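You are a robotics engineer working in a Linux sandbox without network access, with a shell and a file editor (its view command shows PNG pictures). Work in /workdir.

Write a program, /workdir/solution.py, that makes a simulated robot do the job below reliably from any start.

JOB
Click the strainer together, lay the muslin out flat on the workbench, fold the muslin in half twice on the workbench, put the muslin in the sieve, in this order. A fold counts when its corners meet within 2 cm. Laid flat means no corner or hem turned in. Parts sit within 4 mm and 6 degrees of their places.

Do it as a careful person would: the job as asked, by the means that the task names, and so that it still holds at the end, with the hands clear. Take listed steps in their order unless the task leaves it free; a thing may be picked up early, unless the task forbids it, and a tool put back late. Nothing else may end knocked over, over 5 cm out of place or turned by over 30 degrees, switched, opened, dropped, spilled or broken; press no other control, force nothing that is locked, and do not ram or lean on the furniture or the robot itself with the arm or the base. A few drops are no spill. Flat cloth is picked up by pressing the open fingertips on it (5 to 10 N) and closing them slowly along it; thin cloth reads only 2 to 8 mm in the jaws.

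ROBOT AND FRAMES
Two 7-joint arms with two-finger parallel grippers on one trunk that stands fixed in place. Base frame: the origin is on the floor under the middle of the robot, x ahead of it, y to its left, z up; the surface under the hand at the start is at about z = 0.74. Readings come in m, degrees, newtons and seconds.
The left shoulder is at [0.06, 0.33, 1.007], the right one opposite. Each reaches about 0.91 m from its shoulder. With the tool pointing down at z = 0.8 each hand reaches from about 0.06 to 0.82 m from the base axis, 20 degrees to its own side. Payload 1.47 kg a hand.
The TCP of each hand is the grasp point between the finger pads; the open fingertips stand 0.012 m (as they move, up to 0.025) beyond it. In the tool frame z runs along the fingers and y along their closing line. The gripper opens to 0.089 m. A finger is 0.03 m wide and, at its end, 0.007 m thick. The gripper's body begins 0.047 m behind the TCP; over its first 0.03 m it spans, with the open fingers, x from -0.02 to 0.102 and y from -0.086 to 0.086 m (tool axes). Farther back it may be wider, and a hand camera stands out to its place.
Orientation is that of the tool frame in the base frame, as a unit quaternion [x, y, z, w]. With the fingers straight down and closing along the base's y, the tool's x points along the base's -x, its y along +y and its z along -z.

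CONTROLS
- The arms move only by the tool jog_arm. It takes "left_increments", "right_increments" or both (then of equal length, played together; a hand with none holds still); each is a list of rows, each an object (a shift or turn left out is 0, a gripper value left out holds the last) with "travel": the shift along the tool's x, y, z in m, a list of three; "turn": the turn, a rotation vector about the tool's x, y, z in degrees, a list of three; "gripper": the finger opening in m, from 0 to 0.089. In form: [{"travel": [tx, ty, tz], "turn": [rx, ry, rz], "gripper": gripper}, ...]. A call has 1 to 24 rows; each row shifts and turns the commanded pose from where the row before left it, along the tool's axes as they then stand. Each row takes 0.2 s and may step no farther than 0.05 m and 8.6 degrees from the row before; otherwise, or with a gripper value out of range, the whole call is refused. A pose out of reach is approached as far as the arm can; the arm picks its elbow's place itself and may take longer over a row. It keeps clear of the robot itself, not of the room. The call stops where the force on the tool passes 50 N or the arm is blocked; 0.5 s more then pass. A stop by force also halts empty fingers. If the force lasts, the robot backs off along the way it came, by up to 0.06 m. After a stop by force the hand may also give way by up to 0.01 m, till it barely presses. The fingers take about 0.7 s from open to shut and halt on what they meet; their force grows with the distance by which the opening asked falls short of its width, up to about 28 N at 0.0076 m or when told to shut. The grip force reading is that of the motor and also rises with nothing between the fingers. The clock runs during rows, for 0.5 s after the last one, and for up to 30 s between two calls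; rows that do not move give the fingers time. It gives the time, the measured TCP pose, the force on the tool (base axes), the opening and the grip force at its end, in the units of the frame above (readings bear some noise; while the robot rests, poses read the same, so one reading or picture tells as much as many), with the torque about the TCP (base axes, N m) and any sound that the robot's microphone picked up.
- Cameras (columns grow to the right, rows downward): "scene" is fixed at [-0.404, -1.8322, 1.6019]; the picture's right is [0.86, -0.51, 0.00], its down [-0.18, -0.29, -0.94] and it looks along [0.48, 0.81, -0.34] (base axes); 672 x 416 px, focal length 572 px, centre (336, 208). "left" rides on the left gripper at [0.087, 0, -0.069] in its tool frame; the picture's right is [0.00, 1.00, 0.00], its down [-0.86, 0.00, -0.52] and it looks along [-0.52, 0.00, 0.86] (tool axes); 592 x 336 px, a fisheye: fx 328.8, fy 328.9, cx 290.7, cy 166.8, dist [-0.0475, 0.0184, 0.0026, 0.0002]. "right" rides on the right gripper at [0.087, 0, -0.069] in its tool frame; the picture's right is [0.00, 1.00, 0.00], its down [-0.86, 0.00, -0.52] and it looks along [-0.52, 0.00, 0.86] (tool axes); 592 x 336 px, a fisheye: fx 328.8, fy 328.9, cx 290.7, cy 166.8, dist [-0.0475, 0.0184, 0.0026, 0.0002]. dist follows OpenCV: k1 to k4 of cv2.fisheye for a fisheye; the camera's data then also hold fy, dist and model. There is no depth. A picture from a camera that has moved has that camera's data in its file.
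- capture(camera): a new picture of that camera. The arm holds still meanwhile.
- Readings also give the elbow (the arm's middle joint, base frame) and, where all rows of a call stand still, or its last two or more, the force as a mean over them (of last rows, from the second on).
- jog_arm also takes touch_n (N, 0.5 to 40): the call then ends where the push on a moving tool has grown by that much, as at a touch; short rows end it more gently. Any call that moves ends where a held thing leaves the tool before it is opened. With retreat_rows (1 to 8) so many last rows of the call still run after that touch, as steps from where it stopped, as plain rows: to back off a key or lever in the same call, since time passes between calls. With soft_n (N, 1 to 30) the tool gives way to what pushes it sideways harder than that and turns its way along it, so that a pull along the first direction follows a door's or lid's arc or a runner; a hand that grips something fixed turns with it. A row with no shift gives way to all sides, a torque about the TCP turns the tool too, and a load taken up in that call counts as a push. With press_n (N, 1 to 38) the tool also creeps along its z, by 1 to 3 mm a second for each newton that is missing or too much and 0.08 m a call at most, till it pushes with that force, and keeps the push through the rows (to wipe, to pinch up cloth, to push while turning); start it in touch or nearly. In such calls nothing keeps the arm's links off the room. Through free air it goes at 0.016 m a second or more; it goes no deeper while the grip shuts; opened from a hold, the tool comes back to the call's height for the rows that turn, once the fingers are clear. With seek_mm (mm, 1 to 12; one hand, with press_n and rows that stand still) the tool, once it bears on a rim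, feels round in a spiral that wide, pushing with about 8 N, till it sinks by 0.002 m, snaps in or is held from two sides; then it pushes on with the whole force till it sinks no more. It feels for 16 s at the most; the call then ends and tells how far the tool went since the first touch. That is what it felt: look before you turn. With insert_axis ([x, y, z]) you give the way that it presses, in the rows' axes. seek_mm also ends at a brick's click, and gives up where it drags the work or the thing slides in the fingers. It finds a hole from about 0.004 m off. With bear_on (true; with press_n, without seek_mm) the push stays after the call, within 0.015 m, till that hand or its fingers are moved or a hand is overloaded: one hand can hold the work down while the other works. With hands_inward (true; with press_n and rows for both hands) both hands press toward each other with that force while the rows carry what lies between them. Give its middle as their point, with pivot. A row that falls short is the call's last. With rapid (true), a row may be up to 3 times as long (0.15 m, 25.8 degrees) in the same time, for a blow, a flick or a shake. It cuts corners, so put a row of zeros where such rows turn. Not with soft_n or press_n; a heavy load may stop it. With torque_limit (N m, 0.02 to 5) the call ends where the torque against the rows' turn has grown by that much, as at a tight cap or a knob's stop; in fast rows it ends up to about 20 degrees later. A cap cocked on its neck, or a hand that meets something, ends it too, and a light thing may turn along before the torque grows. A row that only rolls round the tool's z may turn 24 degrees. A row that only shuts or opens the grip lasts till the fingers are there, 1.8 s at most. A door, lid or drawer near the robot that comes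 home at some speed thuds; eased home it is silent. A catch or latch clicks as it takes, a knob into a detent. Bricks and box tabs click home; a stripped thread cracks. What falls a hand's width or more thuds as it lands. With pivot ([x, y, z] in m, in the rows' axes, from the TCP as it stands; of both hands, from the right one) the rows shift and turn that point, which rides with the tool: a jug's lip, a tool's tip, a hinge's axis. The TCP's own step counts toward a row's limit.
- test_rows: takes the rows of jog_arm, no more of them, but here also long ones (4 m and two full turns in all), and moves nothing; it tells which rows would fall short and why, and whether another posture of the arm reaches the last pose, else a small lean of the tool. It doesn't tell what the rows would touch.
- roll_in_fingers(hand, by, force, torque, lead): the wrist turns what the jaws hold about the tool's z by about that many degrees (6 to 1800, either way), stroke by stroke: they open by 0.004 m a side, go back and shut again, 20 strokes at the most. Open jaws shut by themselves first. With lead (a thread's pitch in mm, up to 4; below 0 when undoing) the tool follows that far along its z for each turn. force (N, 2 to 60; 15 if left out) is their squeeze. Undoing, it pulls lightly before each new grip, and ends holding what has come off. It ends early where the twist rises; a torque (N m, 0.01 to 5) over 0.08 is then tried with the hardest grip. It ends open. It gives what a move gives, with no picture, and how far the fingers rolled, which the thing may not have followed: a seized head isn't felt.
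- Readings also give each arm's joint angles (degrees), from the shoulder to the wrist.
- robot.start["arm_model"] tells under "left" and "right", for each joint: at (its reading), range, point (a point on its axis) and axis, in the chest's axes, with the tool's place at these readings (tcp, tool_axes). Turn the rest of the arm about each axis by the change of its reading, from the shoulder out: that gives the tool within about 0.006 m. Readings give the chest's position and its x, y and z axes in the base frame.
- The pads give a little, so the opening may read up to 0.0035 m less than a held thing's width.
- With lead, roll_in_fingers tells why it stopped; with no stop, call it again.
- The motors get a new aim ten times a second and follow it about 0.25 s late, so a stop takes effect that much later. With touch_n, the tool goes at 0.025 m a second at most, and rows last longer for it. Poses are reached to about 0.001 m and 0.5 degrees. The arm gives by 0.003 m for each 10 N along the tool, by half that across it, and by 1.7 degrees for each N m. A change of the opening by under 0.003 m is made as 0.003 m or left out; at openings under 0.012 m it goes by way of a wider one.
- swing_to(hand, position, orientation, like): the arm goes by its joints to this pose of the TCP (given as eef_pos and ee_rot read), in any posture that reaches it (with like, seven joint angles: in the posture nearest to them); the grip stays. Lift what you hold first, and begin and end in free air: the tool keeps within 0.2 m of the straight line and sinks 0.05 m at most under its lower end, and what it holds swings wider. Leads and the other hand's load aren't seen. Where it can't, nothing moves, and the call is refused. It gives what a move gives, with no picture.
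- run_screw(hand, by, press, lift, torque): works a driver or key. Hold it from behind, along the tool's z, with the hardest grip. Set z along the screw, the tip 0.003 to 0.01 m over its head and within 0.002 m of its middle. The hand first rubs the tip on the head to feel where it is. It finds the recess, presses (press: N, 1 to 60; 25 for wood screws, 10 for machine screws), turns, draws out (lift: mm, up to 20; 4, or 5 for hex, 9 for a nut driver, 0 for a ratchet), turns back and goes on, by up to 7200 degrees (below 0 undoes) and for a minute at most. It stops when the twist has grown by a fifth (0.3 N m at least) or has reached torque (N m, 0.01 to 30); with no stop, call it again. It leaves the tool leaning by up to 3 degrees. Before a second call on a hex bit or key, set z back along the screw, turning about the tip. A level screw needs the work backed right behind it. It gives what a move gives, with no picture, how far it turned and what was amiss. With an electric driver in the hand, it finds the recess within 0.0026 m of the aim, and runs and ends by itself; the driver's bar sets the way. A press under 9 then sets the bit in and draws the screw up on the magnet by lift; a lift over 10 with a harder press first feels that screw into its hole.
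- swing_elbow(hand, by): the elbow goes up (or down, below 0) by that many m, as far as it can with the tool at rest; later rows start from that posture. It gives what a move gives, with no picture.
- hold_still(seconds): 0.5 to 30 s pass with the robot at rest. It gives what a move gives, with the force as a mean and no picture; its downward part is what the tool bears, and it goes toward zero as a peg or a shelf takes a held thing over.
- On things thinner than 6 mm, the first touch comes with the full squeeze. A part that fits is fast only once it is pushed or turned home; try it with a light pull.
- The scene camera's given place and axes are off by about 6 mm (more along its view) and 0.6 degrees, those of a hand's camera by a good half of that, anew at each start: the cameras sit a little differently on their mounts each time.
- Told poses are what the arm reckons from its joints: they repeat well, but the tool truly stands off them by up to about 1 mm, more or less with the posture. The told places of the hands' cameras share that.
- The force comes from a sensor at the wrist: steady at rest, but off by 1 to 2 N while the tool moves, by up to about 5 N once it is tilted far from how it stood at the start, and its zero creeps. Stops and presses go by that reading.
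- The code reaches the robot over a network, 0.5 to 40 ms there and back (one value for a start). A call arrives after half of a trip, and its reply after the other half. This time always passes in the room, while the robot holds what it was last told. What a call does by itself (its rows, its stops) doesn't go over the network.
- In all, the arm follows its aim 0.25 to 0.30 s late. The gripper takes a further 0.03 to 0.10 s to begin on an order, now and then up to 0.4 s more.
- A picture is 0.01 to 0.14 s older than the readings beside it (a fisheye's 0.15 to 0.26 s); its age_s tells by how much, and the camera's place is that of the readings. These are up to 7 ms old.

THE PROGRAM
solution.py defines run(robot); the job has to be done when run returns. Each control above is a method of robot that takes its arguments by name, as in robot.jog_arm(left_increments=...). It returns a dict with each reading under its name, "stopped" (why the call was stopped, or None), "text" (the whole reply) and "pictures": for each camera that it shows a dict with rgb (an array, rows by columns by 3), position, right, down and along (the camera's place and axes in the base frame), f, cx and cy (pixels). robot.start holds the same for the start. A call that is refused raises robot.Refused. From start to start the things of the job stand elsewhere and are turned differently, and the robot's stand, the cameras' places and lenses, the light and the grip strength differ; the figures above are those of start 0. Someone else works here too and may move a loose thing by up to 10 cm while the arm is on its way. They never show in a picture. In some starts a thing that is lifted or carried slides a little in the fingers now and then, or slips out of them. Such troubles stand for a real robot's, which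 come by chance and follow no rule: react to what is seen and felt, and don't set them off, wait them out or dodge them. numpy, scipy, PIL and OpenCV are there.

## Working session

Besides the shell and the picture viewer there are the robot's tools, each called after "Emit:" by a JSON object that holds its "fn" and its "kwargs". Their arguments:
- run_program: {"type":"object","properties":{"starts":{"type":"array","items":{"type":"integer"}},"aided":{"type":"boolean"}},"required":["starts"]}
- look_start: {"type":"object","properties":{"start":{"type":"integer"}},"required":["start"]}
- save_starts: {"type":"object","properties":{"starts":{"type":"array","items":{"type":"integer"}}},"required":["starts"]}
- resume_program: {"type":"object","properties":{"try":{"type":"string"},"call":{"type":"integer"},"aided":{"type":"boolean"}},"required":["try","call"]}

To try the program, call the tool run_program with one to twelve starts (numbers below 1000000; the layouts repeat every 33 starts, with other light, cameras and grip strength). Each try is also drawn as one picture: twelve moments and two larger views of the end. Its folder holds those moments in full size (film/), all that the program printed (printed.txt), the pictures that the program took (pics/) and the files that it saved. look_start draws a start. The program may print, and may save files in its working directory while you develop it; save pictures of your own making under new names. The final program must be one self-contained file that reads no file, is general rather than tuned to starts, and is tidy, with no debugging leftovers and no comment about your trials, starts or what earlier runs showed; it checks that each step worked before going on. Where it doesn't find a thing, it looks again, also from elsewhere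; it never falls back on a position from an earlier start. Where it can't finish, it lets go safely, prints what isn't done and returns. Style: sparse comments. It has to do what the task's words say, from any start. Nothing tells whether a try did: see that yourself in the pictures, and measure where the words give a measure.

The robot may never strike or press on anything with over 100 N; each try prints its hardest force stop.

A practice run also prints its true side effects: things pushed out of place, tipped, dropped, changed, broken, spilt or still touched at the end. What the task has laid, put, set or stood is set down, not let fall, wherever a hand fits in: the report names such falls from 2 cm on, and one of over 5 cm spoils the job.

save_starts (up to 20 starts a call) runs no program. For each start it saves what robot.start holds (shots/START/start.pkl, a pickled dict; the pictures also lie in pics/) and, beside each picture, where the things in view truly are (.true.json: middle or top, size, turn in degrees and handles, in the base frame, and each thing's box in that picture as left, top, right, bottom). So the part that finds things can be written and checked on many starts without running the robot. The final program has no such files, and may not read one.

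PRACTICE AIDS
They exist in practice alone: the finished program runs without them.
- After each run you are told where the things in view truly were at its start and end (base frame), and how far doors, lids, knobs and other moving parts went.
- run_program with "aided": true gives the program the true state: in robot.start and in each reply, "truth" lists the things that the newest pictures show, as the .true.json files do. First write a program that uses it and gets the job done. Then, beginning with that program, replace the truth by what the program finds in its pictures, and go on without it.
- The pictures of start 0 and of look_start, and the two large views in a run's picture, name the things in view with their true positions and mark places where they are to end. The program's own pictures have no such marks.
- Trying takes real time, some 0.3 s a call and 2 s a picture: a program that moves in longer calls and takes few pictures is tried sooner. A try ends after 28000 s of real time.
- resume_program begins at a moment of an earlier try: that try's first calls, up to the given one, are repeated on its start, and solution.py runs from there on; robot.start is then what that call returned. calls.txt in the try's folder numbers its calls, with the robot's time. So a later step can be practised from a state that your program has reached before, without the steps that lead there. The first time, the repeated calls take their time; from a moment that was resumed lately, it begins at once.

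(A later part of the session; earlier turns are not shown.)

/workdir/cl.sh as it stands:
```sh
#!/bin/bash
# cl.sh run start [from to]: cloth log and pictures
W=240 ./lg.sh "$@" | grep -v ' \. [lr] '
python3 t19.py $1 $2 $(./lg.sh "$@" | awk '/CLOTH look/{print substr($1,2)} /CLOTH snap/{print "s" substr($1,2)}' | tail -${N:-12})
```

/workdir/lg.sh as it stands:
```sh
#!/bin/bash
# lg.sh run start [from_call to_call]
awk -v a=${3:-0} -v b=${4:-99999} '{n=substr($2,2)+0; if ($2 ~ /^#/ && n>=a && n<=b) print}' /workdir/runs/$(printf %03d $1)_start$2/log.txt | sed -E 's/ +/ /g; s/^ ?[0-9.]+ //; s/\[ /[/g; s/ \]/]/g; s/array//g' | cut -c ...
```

```bash
cd /workdir; ./cl.sh 50 9
```

```text
#9 CHECK tray [0.37 0.025 0.84] err [0.4 1.1 0.] tilt 0/0 yaw 0.1 m 0.98
#12 before drag [0.8766 0.0143 0.] 0.7532467532467533
#25 CHECK tray [0.334 -0.35 0.84] err [-0.1 0.4 0.] tilt 0/0 yaw -0.3 m 0.97
#31 CLOTH look [0.594 -0.32] [0.24 0.229] yaw -76.8 area 0.329 [24. 45. 59. 73.] [[703, -225, 741], [667, -337, 741], [613, -439, 757], [478, -223, 741]] top 0.802 open 0.35 sides [118 117 255 225]
#31 STATE None
#31 corners [([614, -438], 130, 0.06), ([480, -226], -33, 0.07), ([680, -360], 105, 0.13), ([684, -226], -136, 0.27), ([474, -286], -10, 0.43)]
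#31 pair inf
#44 CLOTH look [0.518 -0.039] [0.333 0.31] yaw 88.2 area 0.599 [63. 2. 167. 13.] [[644, -71, 741], [675, -130, 741], [356, -202, 741], [380, 134, 741]] top 0.777 open 0.61 sides [67 327 337 334]
#49 CLOTH look [0.517 -0.039] [0.334 0.308] yaw 88.5 area 0.597 [63. 2. 167. 13.] [[644, -71, 741], [675, -130, 741], [356, -202, 741], [380, 134, 741]] top 0.777 open 0.61 sides [67 327 337 334]
#49 STATE None
#49 corners [([382, 132], -65, 0.07), ([360, -200], 44, 0.02), ([668, -122], -170, 0.06), ([644, -78], -150, 0.27)]
#49 pair 0.4807834961118855
#61 taut False 0.1587
#62 CLOTH snap [[511, -96, 880], [473, -148, 1055], [461, -57, 855], [485, 148, 1080]] top 1.094 open 0.17 sides [186 220 305 317]
#79 CLOTH look [0.341 -0.035] [0.29 0.214] yaw -90.0 area 0.345 [0. 116. 2. 86.] [[418, -93, 742], [220, -122, 700], [454, -46, 741], [203, 130, 711]] top 0.775 open 0.4 sides [204 249 308 311]
#84 CLOTH look [0.34 -0.03] [0.28 0.212] yaw -90.0 area 0.342 [0. 115. 0. 78.] [[418, -93, 742], [220, -122, 700], [454, -46, 741], [203, 130, 711]] top 0.775 open 0.4 sides [204 249 308 311]
#95 CLOTH look [0.366 -0.022] [0.332 0.261] yaw 89.1 area 0.440 [92. 11. 142. 2.] [[467, -92, 742], [235, -108, 741], [503, -46, 742], [243, 146, 747]] top 0.772 open 0.44 sides [233 275 323 327]
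#95 STATE None
#95 corners [([240, 146], -64, 0.26), ([496, -44], -171, 0.01), ([234, -112], -41, 0.1), ([252, -186], 75, 0.06)]
#95 pair 0.37568684896084303
#101 PRINT trying again: the muslin is not in the fingers
#111 CLOTH look [0.295 -0.046] [0.307 0.269] yaw -39.4 area 0.412 [164. 8. 74. 6.] [[468, -76, 741], [245, -113, 741], [503, -42, 748], [258, 146, 752]] top 0.771 open 0.41 sides [226 268 309 306]
#116 CLOTH look [0.317 -0.06] [0.258 0.255] yaw 49.8 area 0.385 [68. 113. 2. 10.] [[468, -76, 741], [245, -113, 741], [503, -42, 748], [258, 146, 752]] top 0.771 open 0.41 sides [226 268 309 306]
#127 CLOTH look [0.346 -0.048] [0.317 0.256] yaw -39.8 area 0.429 [155. 23. 78. 2.] [[518, -93, 741], [288, -104, 741], [555, -52, 742], [288, 137, 752]] top 0.771 open 0.44 sides [230 272 327 325]
#127 STATE None
#127 corners [([290, 132], -49, 0.29), ([548, -52], -177, 0.06), ([290, -106], -48, 0.35)]
#127 pair 0.487191810357258
#137 taut False 0.15799999999999997
#138 CLOTH snap [[479, 11, 830], [458, -109, 771], [480, -163, 1082], [478, 163, 1092]] top 1.104 open 0.11 sides [135 316 326 303]
#153 CLOTH look [0.433 0.014] [0.334 0.305] yaw 8.1 area 0.827 [4. 19. 7. 53.] [[569, 70, 741], [615, -110, 745], [289, -162, 741], [278, 148, 741]] top 0.76 open 0.81 sides [186 330 310 301]
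#153 STATE None
#153 corners [([584, 136], -135, 0.02), ([292, -158], 52, 0.03), ([614, -108], 141, 0.09), ([268, 142], -52, 0.13)]
#153 pair 0.22837281377198493
#160 PRINT trying again: the muslin is not in the fingers
#172 CLOTH look [0.435 0.01] [0.332 0.303] yaw 6.9 area 0.781 [16. 16. 2. 47.] [[571, 69, 741], [617, -118, 744], [305, -161, 741], [283, 146, 744]] top 0.759 open 0.77 sides [193 315 308 298]
#172 STATE None
#172 corners [([618, -118], 151, 0.16), ([306, -158], 58, 0.09), ([278, 144], -68, 0.06), ([584, 130], -139, 0.1)]
#172 pair 0.32033836084299566
#178 PRINT trying again: the muslin is not in the fingers
#188 CLOTH look [0.434 0.019] [0.327 0.308] yaw 9.8 area 0.774 [4. 24. 1. 58.] [[557, 77, 741], [621, -106, 747], [302, -163, 741], [290, 150, 755]] top 0.76 open 0.77 sides [194 324 314 277]
#188 STATE None
#188 corners [([620, -104], 149, 0.09), ([304, -160], 60, 0.03), ([274, 146], -58, 0.11), ([564, 140], -128, 0.03)]
#188 pair 0.21753518629099503
#194 PRINT trying again: the muslin is not in the fingers
#204 CLOTH look [0.429 0.012] [0.32 0.303] yaw 10.6 area 0.753 [2. 14. 7. 51.] [[557, 77, 741], [612, -111, 742], [304, -168, 759], [277, 139, 755]] top 0.761 open 0.76 sides [196 314 308 287]
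#204 STATE None
#204 corners [([302, -166], 57, 0.4), ([608, -108], 142, 0.05), ([260, 134], -51, 0.07), ([564, 140], -126, 0.05)]
#204 pair 0.29719570367675086
#214 taut True 0.12505
#215 CLOTH snap [[430, 126, 1043], [475, 141, 884], [525, -142, 856], [472, -146, 1099]] top 1.1 open 0.19 sides [166 289 249 281]
#230 CLOTH look [0.37 -0.009] [0.322 0.321] yaw 8.7 area 0.747 [6. 54. 3. 62.] [[217, 62, 655], [431, 150, 741], [556, -141, 742], [225, -169, 740]] top 0.757 open 0.79 sides [247 317 332 246]
#242 CLOTH look [0.394 -0.037] [0.336 0.328] yaw 18.3 area 0.861 [55. 51. 1. 21.] [[208, 59, 702], [481, 149, 741], [605, -141, 743], [275, -174, 741]] top 0.757 open 0.88 sides [290 315 332 246]
#242 STATE None
#242 corners [([604, -140], 150, 0.1), ([234, 82], -36, 0.14), ([278, -190], 65, 0.22), ([478, 162], -103, 0.23)]
#242 pair 0.4099711071713336
#252 taut False 0.15715
#253 CLOTH snap [[497, 162, 797], [491, 153, 1044], [481, -154, 1085], [460, -113, 785]] top 1.092 open 0.1 sides [247 310 304 278]
#268 CLOTH look [0.414 0.012] [0.337 0.289] yaw 4.1 area 0.865 [2. 9. 8. 2.] [[573, 143, 742], [253, 96, 742], [257, -144, 749], [587, -119, 743]] top 0.762 open 0.86 sides [323 240 331 262]
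#268 STATE None
#268 corners [([256, -142], 50, 0.09), ([570, 168], -128, 0.05), ([240, 136], -42, 0.03), ([586, -116], 139, 0.05)]
#268 pair 0.1426056152643248
#274 PRINT trying again: the muslin is not in the fingers
#284 CLOTH look [0.401 0.015] [0.332 0.285] yaw 3.4 area 0.833 [5. 8. 7. 5.] [[556, 139, 745], [250, 108, 742], [242, -133, 749], [574, -115, 744]] top 0.759 open 0.83 sides [308 241 333 255]
#296 CLOTH look [0.449 0.014] [0.334 0.283] yaw 4.0 area 0.848 [2. 8. 7. 2.] [[605, 127, 747], [293, 108, 742], [292, -140, 749], [622, -114, 743]] top 0.76 open 0.84 sides [313 248 331 242]
#296 STATE None
#296 corners [([294, -138], 51, 0.05), ([276, 136], -38, 0.04), ([604, 166], -130, 0.04), ([620, -112], 137, 0.09)]
#296 pair 0.13698968836699735
#306 taut True 0.1476
#307 CLOTH snap [[486, 155, 1071], [479, -153, 1079], [444, -221, 802], [468, 102, 764]] top 1.098 open 0.1 sides [308 287 326 312]
#322 CLOTH look [0.413 -0.047] [0.336 0.334] yaw -13.6 area 0.983 [23. 3. 2. 22.] [[289, 155, 741], [227, -153, 756], [537, -247, 748], [582, 77, 741]] top 0.757 open 0.97 sides [315 324 327 303]
#334 CLOTH look [0.464 -0.048] [0.338 0.337] yaw -13.6 area 0.988 [18. 3. 2. 26.] [[338, 156, 741], [276, -154, 755], [586, -247, 748], [631, 78, 741]] top 0.757 open 0.98 sides [316 324 328 303]
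#334 STATE None
#334 corners [([588, -250], 123, 0.05), ([342, 154], -61, 0.06), ([640, 76], -148, 0.14), ([276, -164], 33, 0.23)]
#334 pair 0.24286328887856018
#340 PRINT trying again: the muslin is not in the fingers
#350 CLOTH look [0.476 -0.037] [0.338 0.332] yaw 76.0 area 0.947 [7. 13. 32. 5.] [[360, 167, 741], [284, -145, 755], [595, -236, 741], [637, 79, 741]] top 0.756 open 0.94 sides [321 324 318 291]
#350 STATE None
#350 corners [([360, 164], -61, 0.04), ([648, 74], -151, 0.09), ([596, -234], 127, 0.08), ([286, -156], 34, 0.23)]
#350 pair 0.27543279012349686
#360 taut True 0.14505
#361 CLOTH snap [[456, 147, 801], [486, -139, 820], [469, -179, 1083], [486, 128, 1079]] top 1.096 open 0.15 sides [288 267 307 280]
#376 CLOTH look [0.36 0.01] [0.326 0.299] yaw 78.5 area 0.763 [29. 56. 10. 7.] [[500, 145, 741], [465, -140, 741], [177, -82, 718], [248, 189, 750]] top 0.759 open 0.8 sides [287 295 282 256]
#388 CLOTH look [0.403 0.014] [0.326 0.303] yaw 76.6 area 0.843 [24. 16. 20. 15.] [[536, 145, 741], [525, -139, 741], [210, -107, 743], [301, 195, 751]] top 0.757 open 0.85 sides [284 317 316 240]
#388 STATE None
#388 corners [([304, 198], -47, 0.01), ([568, 142], -141, 0.04), ([234, -108], 39, 0.09), ([522, -140], 165, 0.19)]
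#388 pair 0.22276946978596956
#398 taut True 0.12969999999999998
#399 CLOTH snap [[507, 171, 832], [491, -134, 818], [465, -164, 1062], [472, 152, 1100]] top 1.1 open 0.14 sides [306 247 318 271]
#414 CLOTH look [0.405 0.015] [0.342 0.331] yaw 1.2 area 0.992 [2. 20. 16. 3.] [[571, 186, 743], [569, -138, 741], [238, -152, 746], [247, 169, 763]] top 0.763 open 0.98 sides [324 331 322 325]
#414 STATE None
#414 corners [([238, -152], 41, 0.05), ([250, 172], -44, 0.01), ([568, 184], -131, 0.04), ([566, -138], 139, 0.21)]
#414 pair 0.15054131214741018
#424 taut True 0.13445
#425 CLOTH snap [[493, 150, 772], [497, -166, 823], [469, -162, 1064], [485, 123, 1085]] top 1.093 open 0.12 sides [320 243 286 314]
#440 CLOTH look [0.422 0.013] [0.336 0.334] yaw 0.0 area 0.994 [2. 24. 16. 2.] [[590, 182, 744], [583, -143, 741], [253, -151, 749], [274, 165, 769]] top 0.769 open 0.98 sides [325 330 317 317]
#440 STATE None
#440 corners [([254, -152], 42, 0.04), ([588, 180], -133, 0.04), ([268, 160], -36, 0.17), ([580, -142], 140, 0.22)]
#440 pair 0.3134681433013279
#446 PRINT trying again: the muslin is not in the fingers
#456 CLOTH look [0.43 0.011] [0.331 0.33] yaw -88.5 area 0.947 [27. 6. 2. 13.] [[590, 168, 757], [598, -138, 741], [269, -157, 748], [291, 167, 769]] top 0.769 open 0.94 sides [307 330 325 299]
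#456 STATE None
#456 corners [([588, 176], -126, 0.08), ([270, -156], 43, 0.04), ([598, -136], 141, 0.05), ([284, 158], -35, 0.22)]
#456 pair 0.16982723848596087
#463 !! ['stopped in row 4 (right hand): the held thing left the tool; the commanded pose is now the measured one']
#463 PRINT trying again: stopped in row 4 (right hand): the held thing left the tool; the commanded pose is now the measured one
#473 CLOTH look [0.434 0.01] [0.33 0.326] yaw 89.6 area 0.925 [9. 6. 3. 31.] [[597, 172, 749], [586, -157, 741], [271, -158, 754], [283, 151, 768]] top 0.768 open 0.91 sides [329 315 310 315]
#473 STATE None
#473 corners [([276, -154], 48, 0.16), ([598, 170], -138, 0.05), ([588, -152], 140, 0.04), ([278, 144], -32, 0.18)]
#473 pair 0.12349705140037154
#479 PRINT trying again: the muslin is not in the fingers
#488 CLOTH look [0.437 -0.003] [0.33 0.33] yaw -90.0 area 0.947 [17. 3. 2. 18.] [[599, 157, 752], [591, -155, 741], [273, -169, 751], [288, 152, 768]] top 0.768 open 0.93 sides [312 318 322 311]
#488 STATE None
#488 corners [([274, -168], 46, 0.11), ([600, 160], -134, 0.04), ([282, 148], -36, 0.12), ([592, -152], 138, 0.1)]
#488 pair 0.2173925714331413
#494 PRINT trying again: the muslin is not in the fingers
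#504 CLOTH look [0.441 -0.001] [0.329 0.324] yaw 89.6 area 0.914 [15. 1. 3. 23.] [[596, 144, 766], [599, -152, 741], [276, -165, 750], [307, 158, 769]] top 0.769 open 0.9 sides [297 323 325 289]
#504 STATE None
#504 corners [([600, 162], -122, 0.15), ([278, -164], 46, 0.04), ([600, -150], 137, 0.06), ([300, 154], -41, 0.13)]
#504 pair 0.19779932555194968
#510 Traceback (most recent call last):
#510 END wall 1813 cpu 18
```

```bash
cd /workdir; W=200 ./lg.sh 50 9 | grep "'press_n': 7" | sed 's/\[[-0-9 ]*\] F/F/' | cut -c1-100; python3 t19.py 50 9 49 s62 79 s138 153 172 188 s307 322 414 440 504
```

```text
#56 . l [0.3826 0.1318 0.7648] F [2.2, 0.5, 5.3] g 0.0016 21.0 {'press_n': 7}
#56 . r [0.6318 -0.0978 0.7689] F [-0.4, -0.2, 7.5] g 0.0068 15.7 {'press_n': 7}
#101 . l [0.2402 0.1455 0.7642] F [-1.4, -0.1, 4.6] g 0.0 23.1 {'press_n': 7}
#101 . r [0.4631 -0.0451 0.7662] F [-0.1, -0.4, 7.0] g 0.002 28.0 {'press_n': 7}
#133 . l [0.2906 0.1318 0.7647] F [0.4, 0.4, 5.8] g 0.0016 28.1 {'press_n': 7}
#133 . r [0.5491 -0.0516 0.7647] F [-0.5, -0.3, 7.9] g 0.0016 27.7 {'press_n': 7}
#160 . l [0.5833 -0.1024 0.7663] F [-5.9, 0.2, 7.2] g 0.002 11.6 {'press_n': 7}
#160 . r [0.3164 -0.1292 0.7665] F [4.7, 0.4, 7.8] g 0.0044 3.7 {'press_n': 7}
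#178 . l [0.5607 0.108 0.7667] F [-3.2, 1.0, 6.9] g 0.006 6.2 {'press_n': 7}
#178 . r [0.3014 0.1208 0.7669] F [4.3, -0.4, 7.7] g 0.0044 9.1 {'press_n': 7}
#194 . l [0.323 -0.1331 0.7662] F [-0.1, 1.3, 6.1] g 0.0024 6.2 {'press_n': 7}
#194 . r [0.6203 -0.1046 0.7645] F [-1.6, -1.5, 6.7] g 0.0012 27.6 {'press_n': 7}
#210 . l [0.5446 0.1112 0.7664] F [-2.3, 0.3, 6.7] g 0.002 28.1 {'press_n': 7}
#210 . r [0.2866 0.1072 0.7667] F [3.5, 0.2, 6.3] g 0.0036 28.0 {'press_n': 7}
#248 . l [0.4724 0.1362 0.7666] F [0.4, -0.5, 7.5] g 0.0016 11.0 {'press_n': 7}
#248 . r [0.605 -0.14 0.7647] F [0.0, -1.4, 7.7] g 0.0016 15.2 {'press_n': 7}
#274 . l [0.5715 0.1675 0.7647] F [0.9, -0.8, 6.2] g 0.0 22.2 {'press_n': 7}
#274 . r [0.2675 0.1152 0.7662] F [0.2, 0.1, 6.9] g 0.0024 12.8 {'press_n': 7}
#302 . l [0.5814 0.139 0.7667] F [-2.0, 0.1, 7.8] g 0.0016 18.3 {'press_n': 7}
#302 . r [0.306 0.1152 0.7662] F [1.1, -0.2, 6.8] g 0.0024 22.7 {'press_n': 7}
#340 . l [0.6181 0.0598 0.7664] F [0.7, -0.1, 5.9] g 0.0008 27.9 {'press_n': 7}
#340 . r [0.5884 -0.2502 0.7643] F [-1.5, -1.3, 7.0] g 0.0 22.6 {'press_n': 7}
#356 . l [0.6495 0.0733 0.765] F [-0.5, 1.3, 7.4] g 0.0016 27.7 {'press_n': 7}
#356 . r [0.5793 -0.2054 0.7659] F [0.2, -0.2, 6.4] g 0.002 27.9 {'press_n': 7}
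#394 . l [0.3201 0.1681 0.7667] F [-0.7, -1.7, 9.2] g 0.0016 17.6 {'press_n': 7}
#394 . r [0.2571 -0.087 0.766] F [-0.2, 1.7, 8.1] g 0.002 19.6 {'press_n': 7}
#420 . l [0.2697 0.1438 0.7668] F [0.3, -1.4, 4.9] g 0.0104 17.7 {'press_n': 7}
#420 . r [0.2586 -0.1196 0.7661] F [-1.9, 0.7, 12.3] g 0.002 24.8 {'press_n': 7}
#446 . l [0.5657 0.1526 0.7661] F [0.4, 0.0, 6.9] g 0.002 27.8 {'press_n': 7}
#446 . r [0.565 -0.1248 0.7658] F [0.9, 0.6, 7.4] g 0.0 22.7 {'press_n': 7}
#462 . l [0.2958 -0.1311 0.766] F [1.9, 0.8, 6.7] g 0.002 27.9 {'press_n': 7}
#462 . r [0.5744 -0.1146 0.7659] F [-1.7, -0.1, 7.1] g 0.0008 27.9 {'press_n': 7}
#479 . l [0.5986 0.1699 0.7643] F [-1.0, 1.1, 7.1] g 0.0 22.8 {'press_n': 7}
#479 . r [0.5662 -0.1265 0.7658] F [0.0, -0.2, 6.2] g 0.0 22.9 {'press_n': 7}
#494 . l [0.5805 0.1339 0.7661] F [-0.6, 0.5, 8.0] g 0.0024 28.4 {'press_n': 7}
#494 . r [0.5727 -0.1306 0.7657] F [-0.6, -1.0, 7.0] g 0.0 9.4 {'press_n': 7}
#510 . l [0.3034 -0.1391 0.7659] F [1.8, 0.4, 6.3] g 0.002 27.6 {'press_n': 7}
#510 . r [0.5767 -0.1252 0.7659] F [-0.5, -0.6, 7.0] g 0.0 22.3 {'press_n': 7}
```

View /workdir/tmp/a.png

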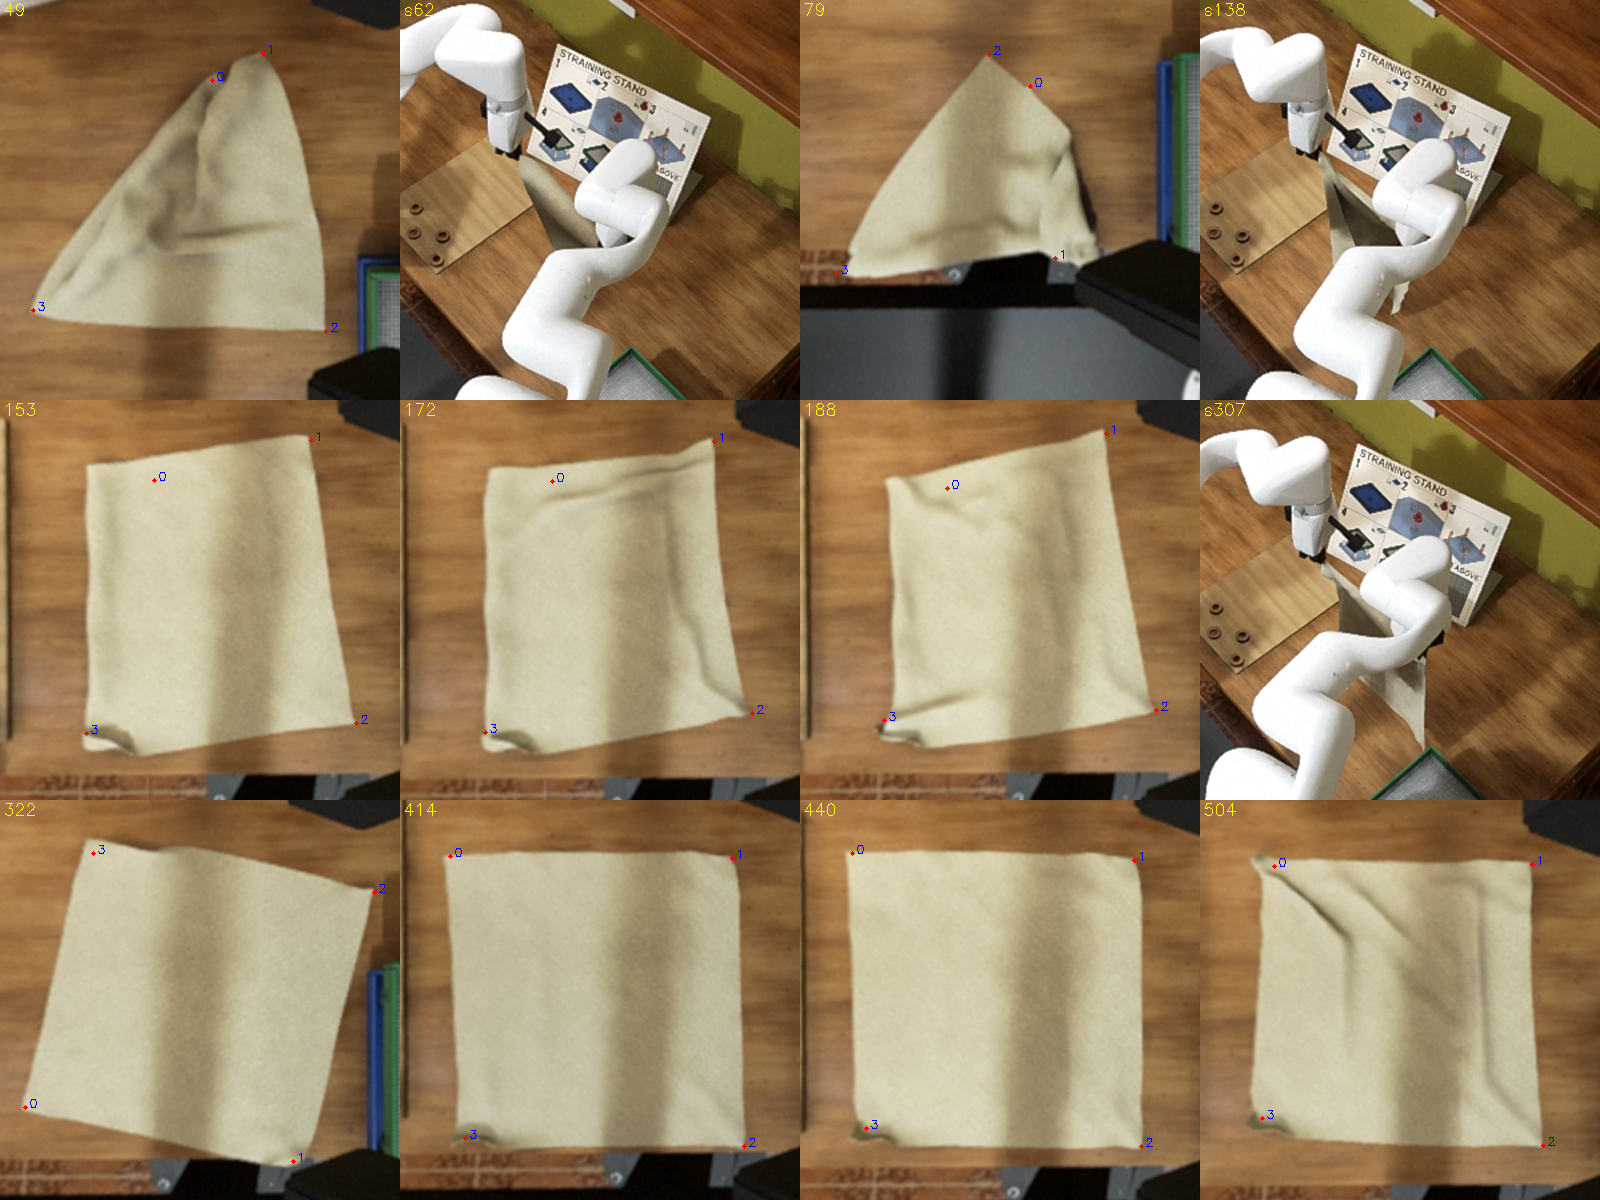

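```bash
cd /workdir; ls; wc -l src/*; cat build.sh; cat src/g_cloth.py
```

```text
build.sh
cl.sh
data.py
e1.py
e2.py
ed.py
feat.py
lay.py
lg.sh
lib0.py
lib1.py
mkstate.py
mont.py
pics
runs
shots
show.py
solution.py
src
start0
state.py
t1.py
t10.py
t11.py
t12.py
t13.py
t14.py
t15.py
t16.py
t17.py
t18.py
t19.py
t2.py
t20.py
t3.py
t4.py
t5.py
t6.py
t7.py
t8.py
t9.py
tmp
truth.py
vt.py
x1.py
x2.py
x3.py
  148 src/a_base.py
  215 src/b_view.py
  211 src/c_find.py
  231 src/d_arm.py
  131 src/e_bench.py
  432 src/f_build.py
  377 src/g_cloth.py
   18 src/y_run.py
   50 src/z_dev.py
 1813 total
#!/bin/bash
cd /workdir
if [ "$1" = final ]; then cat src/[a-y]_*.py | grep -v '  #D$' > solution.py; else cat src/[a-y]_*.py "$@" src/z_dev.py > solution.py; fi
python3 -c "import solution" && wc -l solution.py
# ---------------------------------------------------------------- the muslin

# The fingertips' way through a fold: distance from its end, height, and roll of the hand.
FOLD = [(-0.262, 0.030, -15), (-0.228, 0.043, 10), (-0.180, 0.060, 30), (-0.122, 0.065, 35), (-0.063, 0.050, 35),
        (-0.019, 0.025, 35), (0, 0.012, 35)]
SHAPES = np.array([(1, 1), (1, 0.5), (0.5, 0.5)]) * SIDE
Corner = namedtuple('Corner', 'p inward doubt')


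def fingers_at(point, R, opening=0.0):
    return Pose(np.asarray(point) - R[:, 2] * tip(opening), R, opening)


def scooping(side, roll):
    """The hand with its fingers closing fore and aft, its camera inward, and pointing ahead for a roll below 0."""
    return ori(90 * side, 0, -roll * side)


class Sheet:
    """The muslin as it lies: its outline, and the least rectangle round that, with the long side first."""

    def __init__(self, mask):
        self.mask, self.depth, self.inside = mask, depth_in(mask), xyz(GRID[mask], BENCH)
        self.area = mask.sum() * CELL ** 2
        rim = max(cv2.findContours(np.uint8(mask), cv2.RETR_EXTERNAL, cv2.CHAIN_APPROX_NONE)[0], key=len)[:, 0]
        self.rim = xyz(GRID[rim[:, 1], rim[:, 0]], BENCH)
        centre, size, yaw = cv2.minAreaRect(np.float32(self.rim[:, :2] * 1000))
        self.p, self.size = xyz(np.array(centre) / 1000, BENCH), np.sort(size)[::-1] / 1000
        self.yaw = wrap(yaw + 90 * (size[1] > size[0]), 180)
        self.box = lattice([-0.5, 0.5], [-0.5, 0.5], [0]) * xyz(self.size, 0) @ spin(self.yaw).T + self.p
        self.gaps = norm(self.box[:, None] - self.rim).min(1)

    def is_folded(self, times):
        """Whether it has the size of so many true folds, with every corner out."""
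        excess = self.size - SHAPES[times]
        return -0.012 < excess.min() and excess.max() < 0.019 and self.gaps.max() < 0.018 and self.area > 0.9 * self.size.prod()

    def end(self, direction, y=None):
        """The middle of the far (1) or near (-1) hem, or its point at this y."""
        points = self.inside if y is None else self.inside[np.abs(self.inside[:, 1] - y) < 0.02]
        band = points[points[:, 0] * direction > (points[:, 0] * direction).max() - 0.04]
        inner = (band[:, 0] * direction).min() * direction
        return np.array([2 * band[:, 0].mean() - inner, np.percentile(band[:, 1], [2, 98]).mean(), BENCH])

    def corners(self):
        """The points of the outline that may be corners of the cloth."""
        shares = np.array([sample(cv2.filter2D(np.float32(self.mask), -1, disc(r) / disc(r).sum()), cell_of(self.rim))
                           for r in (0.02, 0.04, 0.07)])
        sharp = shares[:2].mean(0)
        found = []
        for i in np.argsort(sharp):
            if sharp[i] < 0.42 and all(norm(self.rim[i] - other.p) > 0.05 for other in found):
                near = self.inside[norm(self.inside - self.rim[i]) < 0.04]
                found.append(Corner(self.rim[i], unit(near.mean(0) - self.rim[i]), np.abs(shares[:, i] - 0.27).sum()))
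        return found

    def doubt_of_hem(self, a, b):
        """How unlike one whole straight hem the border between two points is."""
        length = norm(b - a)
        aside = (self.rim - a) @ np.cross(UP, unit(b - a))
        bulge = min(aside.max(), -aside.min())
        bay = norm(np.linspace(a, b, 20)[:, None] - self.rim).min(1).max()
        return 3 * abs(length - SIDE) + 5 * max(bulge, bay) if 0.26 < length < SIDE + 0.02 and bulge < 0.035 else np.inf

    def hold_near(self, point, R, opening):
        """The pose nearest to the point that has both fingertips on the cloth."""
        tips = np.outer([-1, 1], R[:, 1] * (opening / 2 + 0.003))
        room = sample(self.depth, cell_of(self.inside[:, None] + tips)).min(1)
        best = (norm(self.inside - point) + 5 * np.maximum(0.012 - opening / 10 - room, 0)).argmin()
        return fingers_at(self.inside[best] + R[:, 0] * np.clip(R[2, 0] / 15, -0.012, 0.012), R, opening)


class Muslin:
    """Spreads and folds the muslin in the middle of the bench, between the strainer and the board."""

    def __init__(self, rig, bench):
        self.rig, self.bench = rig, bench
        self.sides = {rig.left: 1, rig.right: -1}
        self.edge = bench.front
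        left = bench.board.place(PLANK.points)[:, 1].min() - SIDE / 2 - 0.025
        self.middle = min(max(0, bench.side + 0.385), left)
        self.place = np.array([self.edge + 0.19, self.middle, BENCH])
        self.last_seen = xyz(GRID[bench.heap].mean(0), BENCH) if bench.heap.any() else self.place
        self.folds, self.turned = 0, 0.0
        bench.heap[:] = False

    def run(self):
        bench = self.bench
        y = np.clip(self.middle - 0.35, bench.side + 0.07, bench.side + 0.115)
        attempt(self.rig, lambda: self.move_strainer(self.edge + 0.102, y), 4)
        for _ in range(24):
            if attempt(self.rig, self.advance, 5):
                break
        else:
            raise Failed('the muslin does not stay flat and folded')
        attempt(self.rig, lambda: self.move_strainer(self.edge + 0.135, bench.side + 0.175), 4)

    def advance(self):
        """Takes the next step from the state that the cloth is seen in; tells whether that was the last."""
        rig = self.rig
        sheet = self.find()
        if sheet.rim[:, 0].min() < self.edge + 0.006:
            self.push(sheet, np.array([0.05, 0, 0]), 0)
            sheet = self.look()
        folds = next((n for n in range(self.folds, -1, -1) if sheet.is_folded(n)), None)
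        log('STATE', folds)  #D
        self.folds = folds or 0
        if folds is None:
            self.spread(sheet)
        elif folds == 0:
            self.fold(self.line_up(sheet, self.middle), {rig.left: 0.138, rig.right: -0.138})
        elif folds == 1:
            self.fold(self.line_up(sheet, self.middle - 0.06), {rig.right: 0})
        else:
            self.find_strainer()
            self.transfer(self.line_up(sheet, self.middle - 0.03))
        return folds == 2

    def find_strainer(self):
        bench = self.bench
        for height in 0.24, 0.32:
            views = self.rig.right.look_round(bench.tray.p, height, (-85, 85))
            if tray := find_square(TRAY, views, BENCH + TRAY_SEAT, 'xyw'):
                check(tray)  #D
                bench.tray, bench.basin = tray, Body(BASIN, xyz(tray.p, BENCH), tray.R)
                return views
        raise Failed('the strainer is not found')

    def move_strainer(self, x, y):
        park(self.rig.left)
        self.find_strainer()
        goal = Body(TRAY, (x, y, BENCH + TRAY_SEAT), np.eye(3))
        drag(self.rig.right, self.bench.tray, goal)
        self.bench.tray = goal
        self.find_strainer()
        if norm(self.bench.tray.p - goal.p) > 0.012:
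            raise Failed('the strainer is not where it was put')

    def look(self, target=None):
        """The muslin as both hands see it from above."""
        rig, bench = self.rig, self.bench
        target = self.place if target is None else target
        rig.glide({arm: arm.within_reach(raised(arm.pose, max(0, BENCH + 0.19 - arm.p[2]))) for arm in rig.arms})
        for arm in rig.arms:
            arm.loosen()
        rig.glide({arm: arm.within_reach(look_pose(target, 0.52, 90 * side, -16)) for arm, side in self.sides.items()})
        views = [rig.left.look(), rig.right.picture()]
        seen = agreed(top_views(views, 'cloth', BENCH + 0.002, [bench.tray, bench.basin, bench.board], 0.35)) > 0.5
        seen &= (cv2.dilate(bench.floor, disc(0.004)) < BENCH + 0.002) & (GRID > [bench.front + 0.002, bench.side]).all(-1)
        found = patches(seen, 0.025)
        if not found:
            raise Failed('the muslin is not seen')
        sheet = Sheet(max(found, key=np.sum))
        self.turned = self.turned * bool(self.folds) + wrap(sheet.yaw - self.turned * bool(self.folds), 90)
        cloth('look', sheet.p[:2].round(3), sheet.size.round(3), 'yaw %.1f area %.3f' % (sheet.yaw, sheet.area / SIDE ** 2), (sheet.gaps * 1000).round())  #D
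        return sheet

    def find(self):
        """Looks about till the muslin is well in view."""
        for target in self.last_seen, self.place + [0.15, -0.25, 0], self.place + [0.1, 0.1, 0]:
            with suppress(Failed):
                sheet = self.look(target)
                self.last_seen = self.place
                return sheet if norm(sheet.p - target) < 0.08 else self.look(sheet.p)
        raise Failed('the muslin is not found')

    def follow(self, steps, step=0.04, **options):
        """Moves the hands together through steps that give a pose for each."""
        return self.rig.go({arm: [poses[arm] for poses in steps] for arm in steps[0]}, step, **options)

    def lift(self, arms, by):
        self.follow([{arm: raised(arm.pose, by) for arm in arms}], 0.02)

    def check_held(self, arms):
        if not all(arm.holding for arm in arms):
            raise Failed('the muslin is not in the fingers')

    def touch_down(self, poses, force):
        """Brings the fingertips down on the cloth."""
        self.rig.glide({arm: arm.within_reach(raised(pose, 0.16)) for arm, pose in poses.items()})
        self.follow([{arm: raised(pose, 0.04) for arm, pose in poses.items()}])
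        self.follow([{arm: raised(pose, 0.014) for arm, pose in poses.items()}], 0.005, touch_n=4)
        for arm, pose in poses.items():
            arm.move(raised(pose, -0.008), step=0.002, touch_n=force)
            if arm.p[2] > pose.p[2] + 0.016:
                raise Failed('the fingers did not come down on the muslin')

    def slide(self, poses, shifts, by=0.0):
        """Slides the cloth over the bench under the fingertips."""
        self.touch_down(poses, 1.5)
        count = 3 + int(max(norm(shifts).max() / 0.012, abs(by) / 5))
        self.rig.play({arm: [Pose(arm.p + shift * t, spin(by * t) @ arm.R) for t in np.linspace(0, 1, count)]
                       for arm, shift in zip(poses, np.array(shifts))}, press_n=3)
        self.lift(poses, 0.06)

    def palms(self, x, y, shift):
        """Both hands side by side on the cloth, leaning as far as the reach needs."""
        poses = {}
        for arm, side in self.sides.items():
            for pitch in 0, 12, -12, 24:
                pose = poses[arm] = fingers_at((x, y + side * 0.112, BENCH), ori(180, pitch), 0.06)
                if arm.reaches(raised(pose, 0.06), raised(pose._replace(p=pose.p + shift), 0.06)):
                    break
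        return poses

    def push(self, sheet, shift, by):
        """Shifts the cloth and turns it about its middle, keeping it flat."""
        if sheet.size[1] > 0.27:
            poses = self.palms(sheet.p[0] + 0.09 * np.sign(shift[0]), sheet.p[1], shift)
            return self.slide(poses, [shift + (spin(by) - np.eye(3)) @ (pose.p - sheet.p) for pose in poses.values()], by)
        arm = self.rig.right
        yaw = arm.outward(sheet.p) - by / 2
        yaw += wrap(sheet.yaw + 90 - yaw, 180 if sheet.size[0] > 0.25 else 90)
        self.slide({arm: sheet.hold_near(sheet.p, ori(yaw), OPEN)}, [shift], by * 1.04)

    def on_corner(self, arm, sheet, corner, opening, pitches):
        """A cost and a pose with both fingertips on the corner and the hand's camera over the cloth."""
        options = []
        for twist, pitch in lattice(range(-60, 61, 20), pitches):
            pose = sheet.hold_near(corner.p, ori(heading(-corner.inward) + twist, pitch), opening)
            options.append((self.bench.tightness(raised(pose, 0.012)) / 800 + (abs(twist) + 2 * abs(pitch)) / 600, pose))
        options.sort(key=lambda option: option[0])
        usable = ((cost + corner.doubt, pose) for cost, pose in options if arm.reaches(pose, raised(pose, 0.06)))
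        return next(usable, (np.inf, None))

    def spread(self, sheet):
        """Hangs the cloth out by the two ends of a hem if they show; otherwise draws it open."""
        self.bench.map_obstacles()
        corners = sheet.corners()
        log('corners', [((c.p[:2] * 1000).round().astype(int).tolist(), round(heading(c.inward)), round(c.doubt, 2)) for c in corners])  #D
        lefts, rights = ([self.on_corner(arm, sheet, corner, 0.045, [0]) for corner in corners] for arm in self.rig.arms)
        pairs = [(a + b + sheet.doubt_of_hem(one.p, two.p) + 0.05 * (1 - unit(left.p - right.p)[1]), left, right)
                 for one, (a, left) in zip(corners, lefts) for two, (b, right) in zip(corners, rights)
                 if a + b < np.inf and left.p[1] > right.p[1] - 0.03]
        cost, *poses = min(pairs, key=lambda pair: pair[0], default=[np.inf])
        log('pair', cost)  #D
        if cost < 0.9:
            self.hang_and_lay(dict(zip(self.rig.arms, poses)))
        else:
            self.pull_out(sheet, corners)

    def pull_out(self, sheet, corners):
        """Draws the cloth by one corner across the middle of the bench."""
        options = []
        for corner in corners:
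            for arm in self.rig.arms:
                cost, pose = self.on_corner(arm, sheet, corner, 0, (0, 12, -12, -20, 24, 36))
                for side in 1, -1:
                    goal = self.place + [-0.05, side * 0.14, 0]
                    ahead = unit(goal - sheet.p) @ unit(corner.p - sheet.p)
                    options.append((cost - 0.5 * ahead - norm(goal - sheet.p), arm, pose, goal))
        cost, arm, pose, goal = min(options, key=lambda option: option[0], default=[np.inf] * 4)
        if cost == np.inf:
            raise Failed('no corner of the muslin can be reached')
        park(self.rig.arms[arm is self.rig.left])
        self.slide({arm: pose}, [xyz(goal - pose.p, 0)])

    def pinch(self, poses):
        self.touch_down(poses, 3)
        closing = np.r_[1, 1, np.linspace(1, 0, 13), 0, 0]
        self.rig.play({arm: [arm.pose._replace(opening=pose.opening * c) for c in closing] for arm, pose in poses.items()},
                      press_n=7)
        self.check_held(poses)

    def hang_and_lay(self, poses):
        """Lifts the cloth by two corners, draws it taut and lays it down; the pinches fall open over the edge."""
        rig = self.rig

        def hands(x, z, lean=0, opening=0.0):
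            return {arm: fingers_at((self.edge + x, self.middle + side * half, BENCH + z),
                                    turn([0, -lean, 0]) @ ori(110 * side))._replace(opening=opening)
                    for arm, side in self.sides.items()}

        self.pinch(poses)
        half = min(norm(rig.left.p - rig.right.p) / 2 - 0.004, 0.128)
        self.lift(poses, 0.06)
        rig.glide(hands(0.23, 0.16), 0.025)
        rig.glide(hands(0.25, 0.34), 0.025)
        half = 0.16
        taut = self.follow([hands(0.25, 0.34)], 0.0015, touch_n=2)
        half = (rig.left.p[1] - rig.right.p[1]) / 2 - 0.002
        log('taut', taut, half), snap()  #D
        far = min(0.43, 0.77 - self.edge)
        self.follow([hands(far, 0.325, 24), hands(far - 0.07, 0.26, 24), hands(0.08, 0.04), hands(-0.02, 0.006)], 0.018)
        self.follow([hands(-0.02, 0.006, 0, 0.05)] * 4 + [hands(-0.02, 0.07, 0, 0.05)], 0.02)
        shift = np.array([0.085, 0, 0])
        self.slide(self.palms(self.edge + 0.23, self.middle, shift), [shift] * 2)

    def line_up(self, sheet, y):
        """Brings the hem to be folded, or at last the four corners, just over the front edge."""
        for _ in range(7):
            by = (0, 90, 225)[self.folds] - self.turned
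            centre = sheet.p if self.folds == 2 or abs(by) > 15 else sheet.end(1) - toward(-by) * SIDE / 2
            shift = np.array([self.edge + (0.080 if self.folds == 2 else 0.150), y, BENCH]) - centre
            log('line up', shift, by)  #D
            if abs(by) > 15:
                shift = self.place + [0.015 if self.folds < 2 else -0.04, 0, 0] - centre
            elif abs(shift[0]) + abs(np.radians(by)) * sheet.size[1] / 4 < 0.0045 and abs(shift[1]) < 0.02:
                return sheet
            self.push(sheet, shift, by)
            sheet = self.look()
            if abs(sheet.area / SHAPES[self.folds].prod() - 1) > 0.25:
                raise Failed('the muslin has lost its shape')
        raise Failed('the muslin does not line up with the edge')

    def scoop(self, places, overhang):
        """Gets one finger under what hangs over the edge, lifts it level and shuts the other finger on it."""
        def hands(x, z, opening=0.085):
            poses = {}
            for arm, y in places.items():
                R = scooping(self.sides[arm], -33)
                poses[arm] = fingers_at([self.edge + x, y, BENCH + z] - R[:, 1] * self.sides[arm] * opening / 2, R, opening)
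            return poses

        self.rig.glide(hands(0.06, 0.15))
        self.follow([hands(-0.012, 0.07), hands(-0.02 - overhang / 2, 0.004), hands(-0.016, -0.016), hands(-0.002, -0.021)], 0.02)
        steps = [hands(-0.002, z) for z in np.r_[np.linspace(-0.021, 0.009, 7), 0.009]]
        steps += [hands(0.001, 0.009, opening) for opening in np.r_[np.linspace(0.085, 0, 12), 0, 0]]
        self.rig.play({arm: [poses[arm] for poses in steps] for arm in places})
        snap('right', 'scene')  #D
        self.check_held(places)

    def fold(self, sheet, spans):
        """Takes the near hem over onto the far one; the spans are the hands' distances from its middle."""
        def hands(x, z, roll, opening=0.0):
            return {arm: fingers_at(end + [x, 0, z], scooping(self.sides[arm], roll))._replace(opening=opening)
                    for arm, end in ends.items()}

        ends = {arm: sheet.end(1, sheet.end(1)[1] + span) for arm, span in spans.items()}
        for end in ends.values():
            overhang = self.edge + SIDE - end[0]
            end[0] -= overhang + 0.006
        most = next((roll for roll in range(20, -15, -3)
                     if all(arm.reaches(pose) for arm, pose in hands(0.03, 0.05, roll).items())), -15)
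        log('fold', list(ends.values()), most)  #D
        self.scoop({arm: sheet.end(-1)[1] + span for arm, span in spans.items()}, 0.016)
        self.follow([hands(x, z, min(roll, most)) for x, z, roll in FOLD], 0.015)
        snap('right', 'scene')  #D
        self.check_held(spans)
        self.folds += 1
        gap = max(arm.opening for arm in spans) / 2 + 0.014
        self.follow([hands(0, 0.012, most, gap)] * 4 + [hands(0.03, 0.016, most, gap), hands(0.03, 0.05, most, gap)], 0.01)
        self.follow([hands(-0.02, 0.12, min(most, 0), gap)], 0.03)

    def transfer(self, sheet):
        """Lifts the folded cloth by its four corners and lays it along the diagonal of the sieve."""
        arm, tray = self.rig.right, self.bench.tray
        R = spin(wrap(tray.yaw, 90) - 45)

        def over_bench(x, z):
            return fingers_at((self.edge + x, y, BENCH + z), scooping(-1, -37))

        def over_sieve(along, z, roll):
            return fingers_at(tray.p + R[:, 0] * along + UP * (MESH + z), R @ scooping(-1, roll))

        y = sheet.box[sheet.box[:, 0].argmin(), 1]
        self.scoop({arm: y}, 0.038)
        arm.move(over_bench(0.01, 0.06), over_bench(0.09, 0.22), over_bench(0.18, 0.35),
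                 over_sieve(0.135, 0.255, -35), over_sieve(0.115, 0.196, -35), over_sieve(0.056, 0.127, -42),
                 over_sieve(-0.023, 0.059, -42), over_sieve(-0.058, 0.025, -33), step=0.02)
        snap('right', 'scene')  #D
        self.check_held([arm])
        arm.grip(0.025)
        arm.move(Pose(arm.p - arm.R[:, 2] * 0.08, arm.R), step=0.015)
        self.check_sieve()

    def check_sieve(self):
        """The cloth is told from the mesh by being more yellow."""
        views, tray = self.find_strainer(), self.bench.tray
        pale = np.fmax.reduce(top_views(views, 'pale', tray.p[2] + MESH + 0.006))
        inner = (np.abs((xyz(GRID, 0) - tray.p) @ tray.R)[..., :2].max(-1) < 0.102) & np.isfinite(pale)
        found = map(Sheet, patches(inner & (pale < np.percentile(pale[inner], [50, 85]).mean()), 0.025))
        log('sieve', np.percentile(pale[inner], [50, 85]), [(s.size, s.gaps, s.area / SIDE ** 2) for s in map(Sheet, patches(inner & (pale < np.percentile(pale[inner], [50, 85]).mean()), 0.025))]), cloth('sieve')  #D
        if not any(np.abs(sheet.size - SIDE / 2).max() < 0.028 and sheet.area > 0.2 * SIDE ** 2 for sheet in found):
            raise Failed('the muslin does not lie folded in the sieve')
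```

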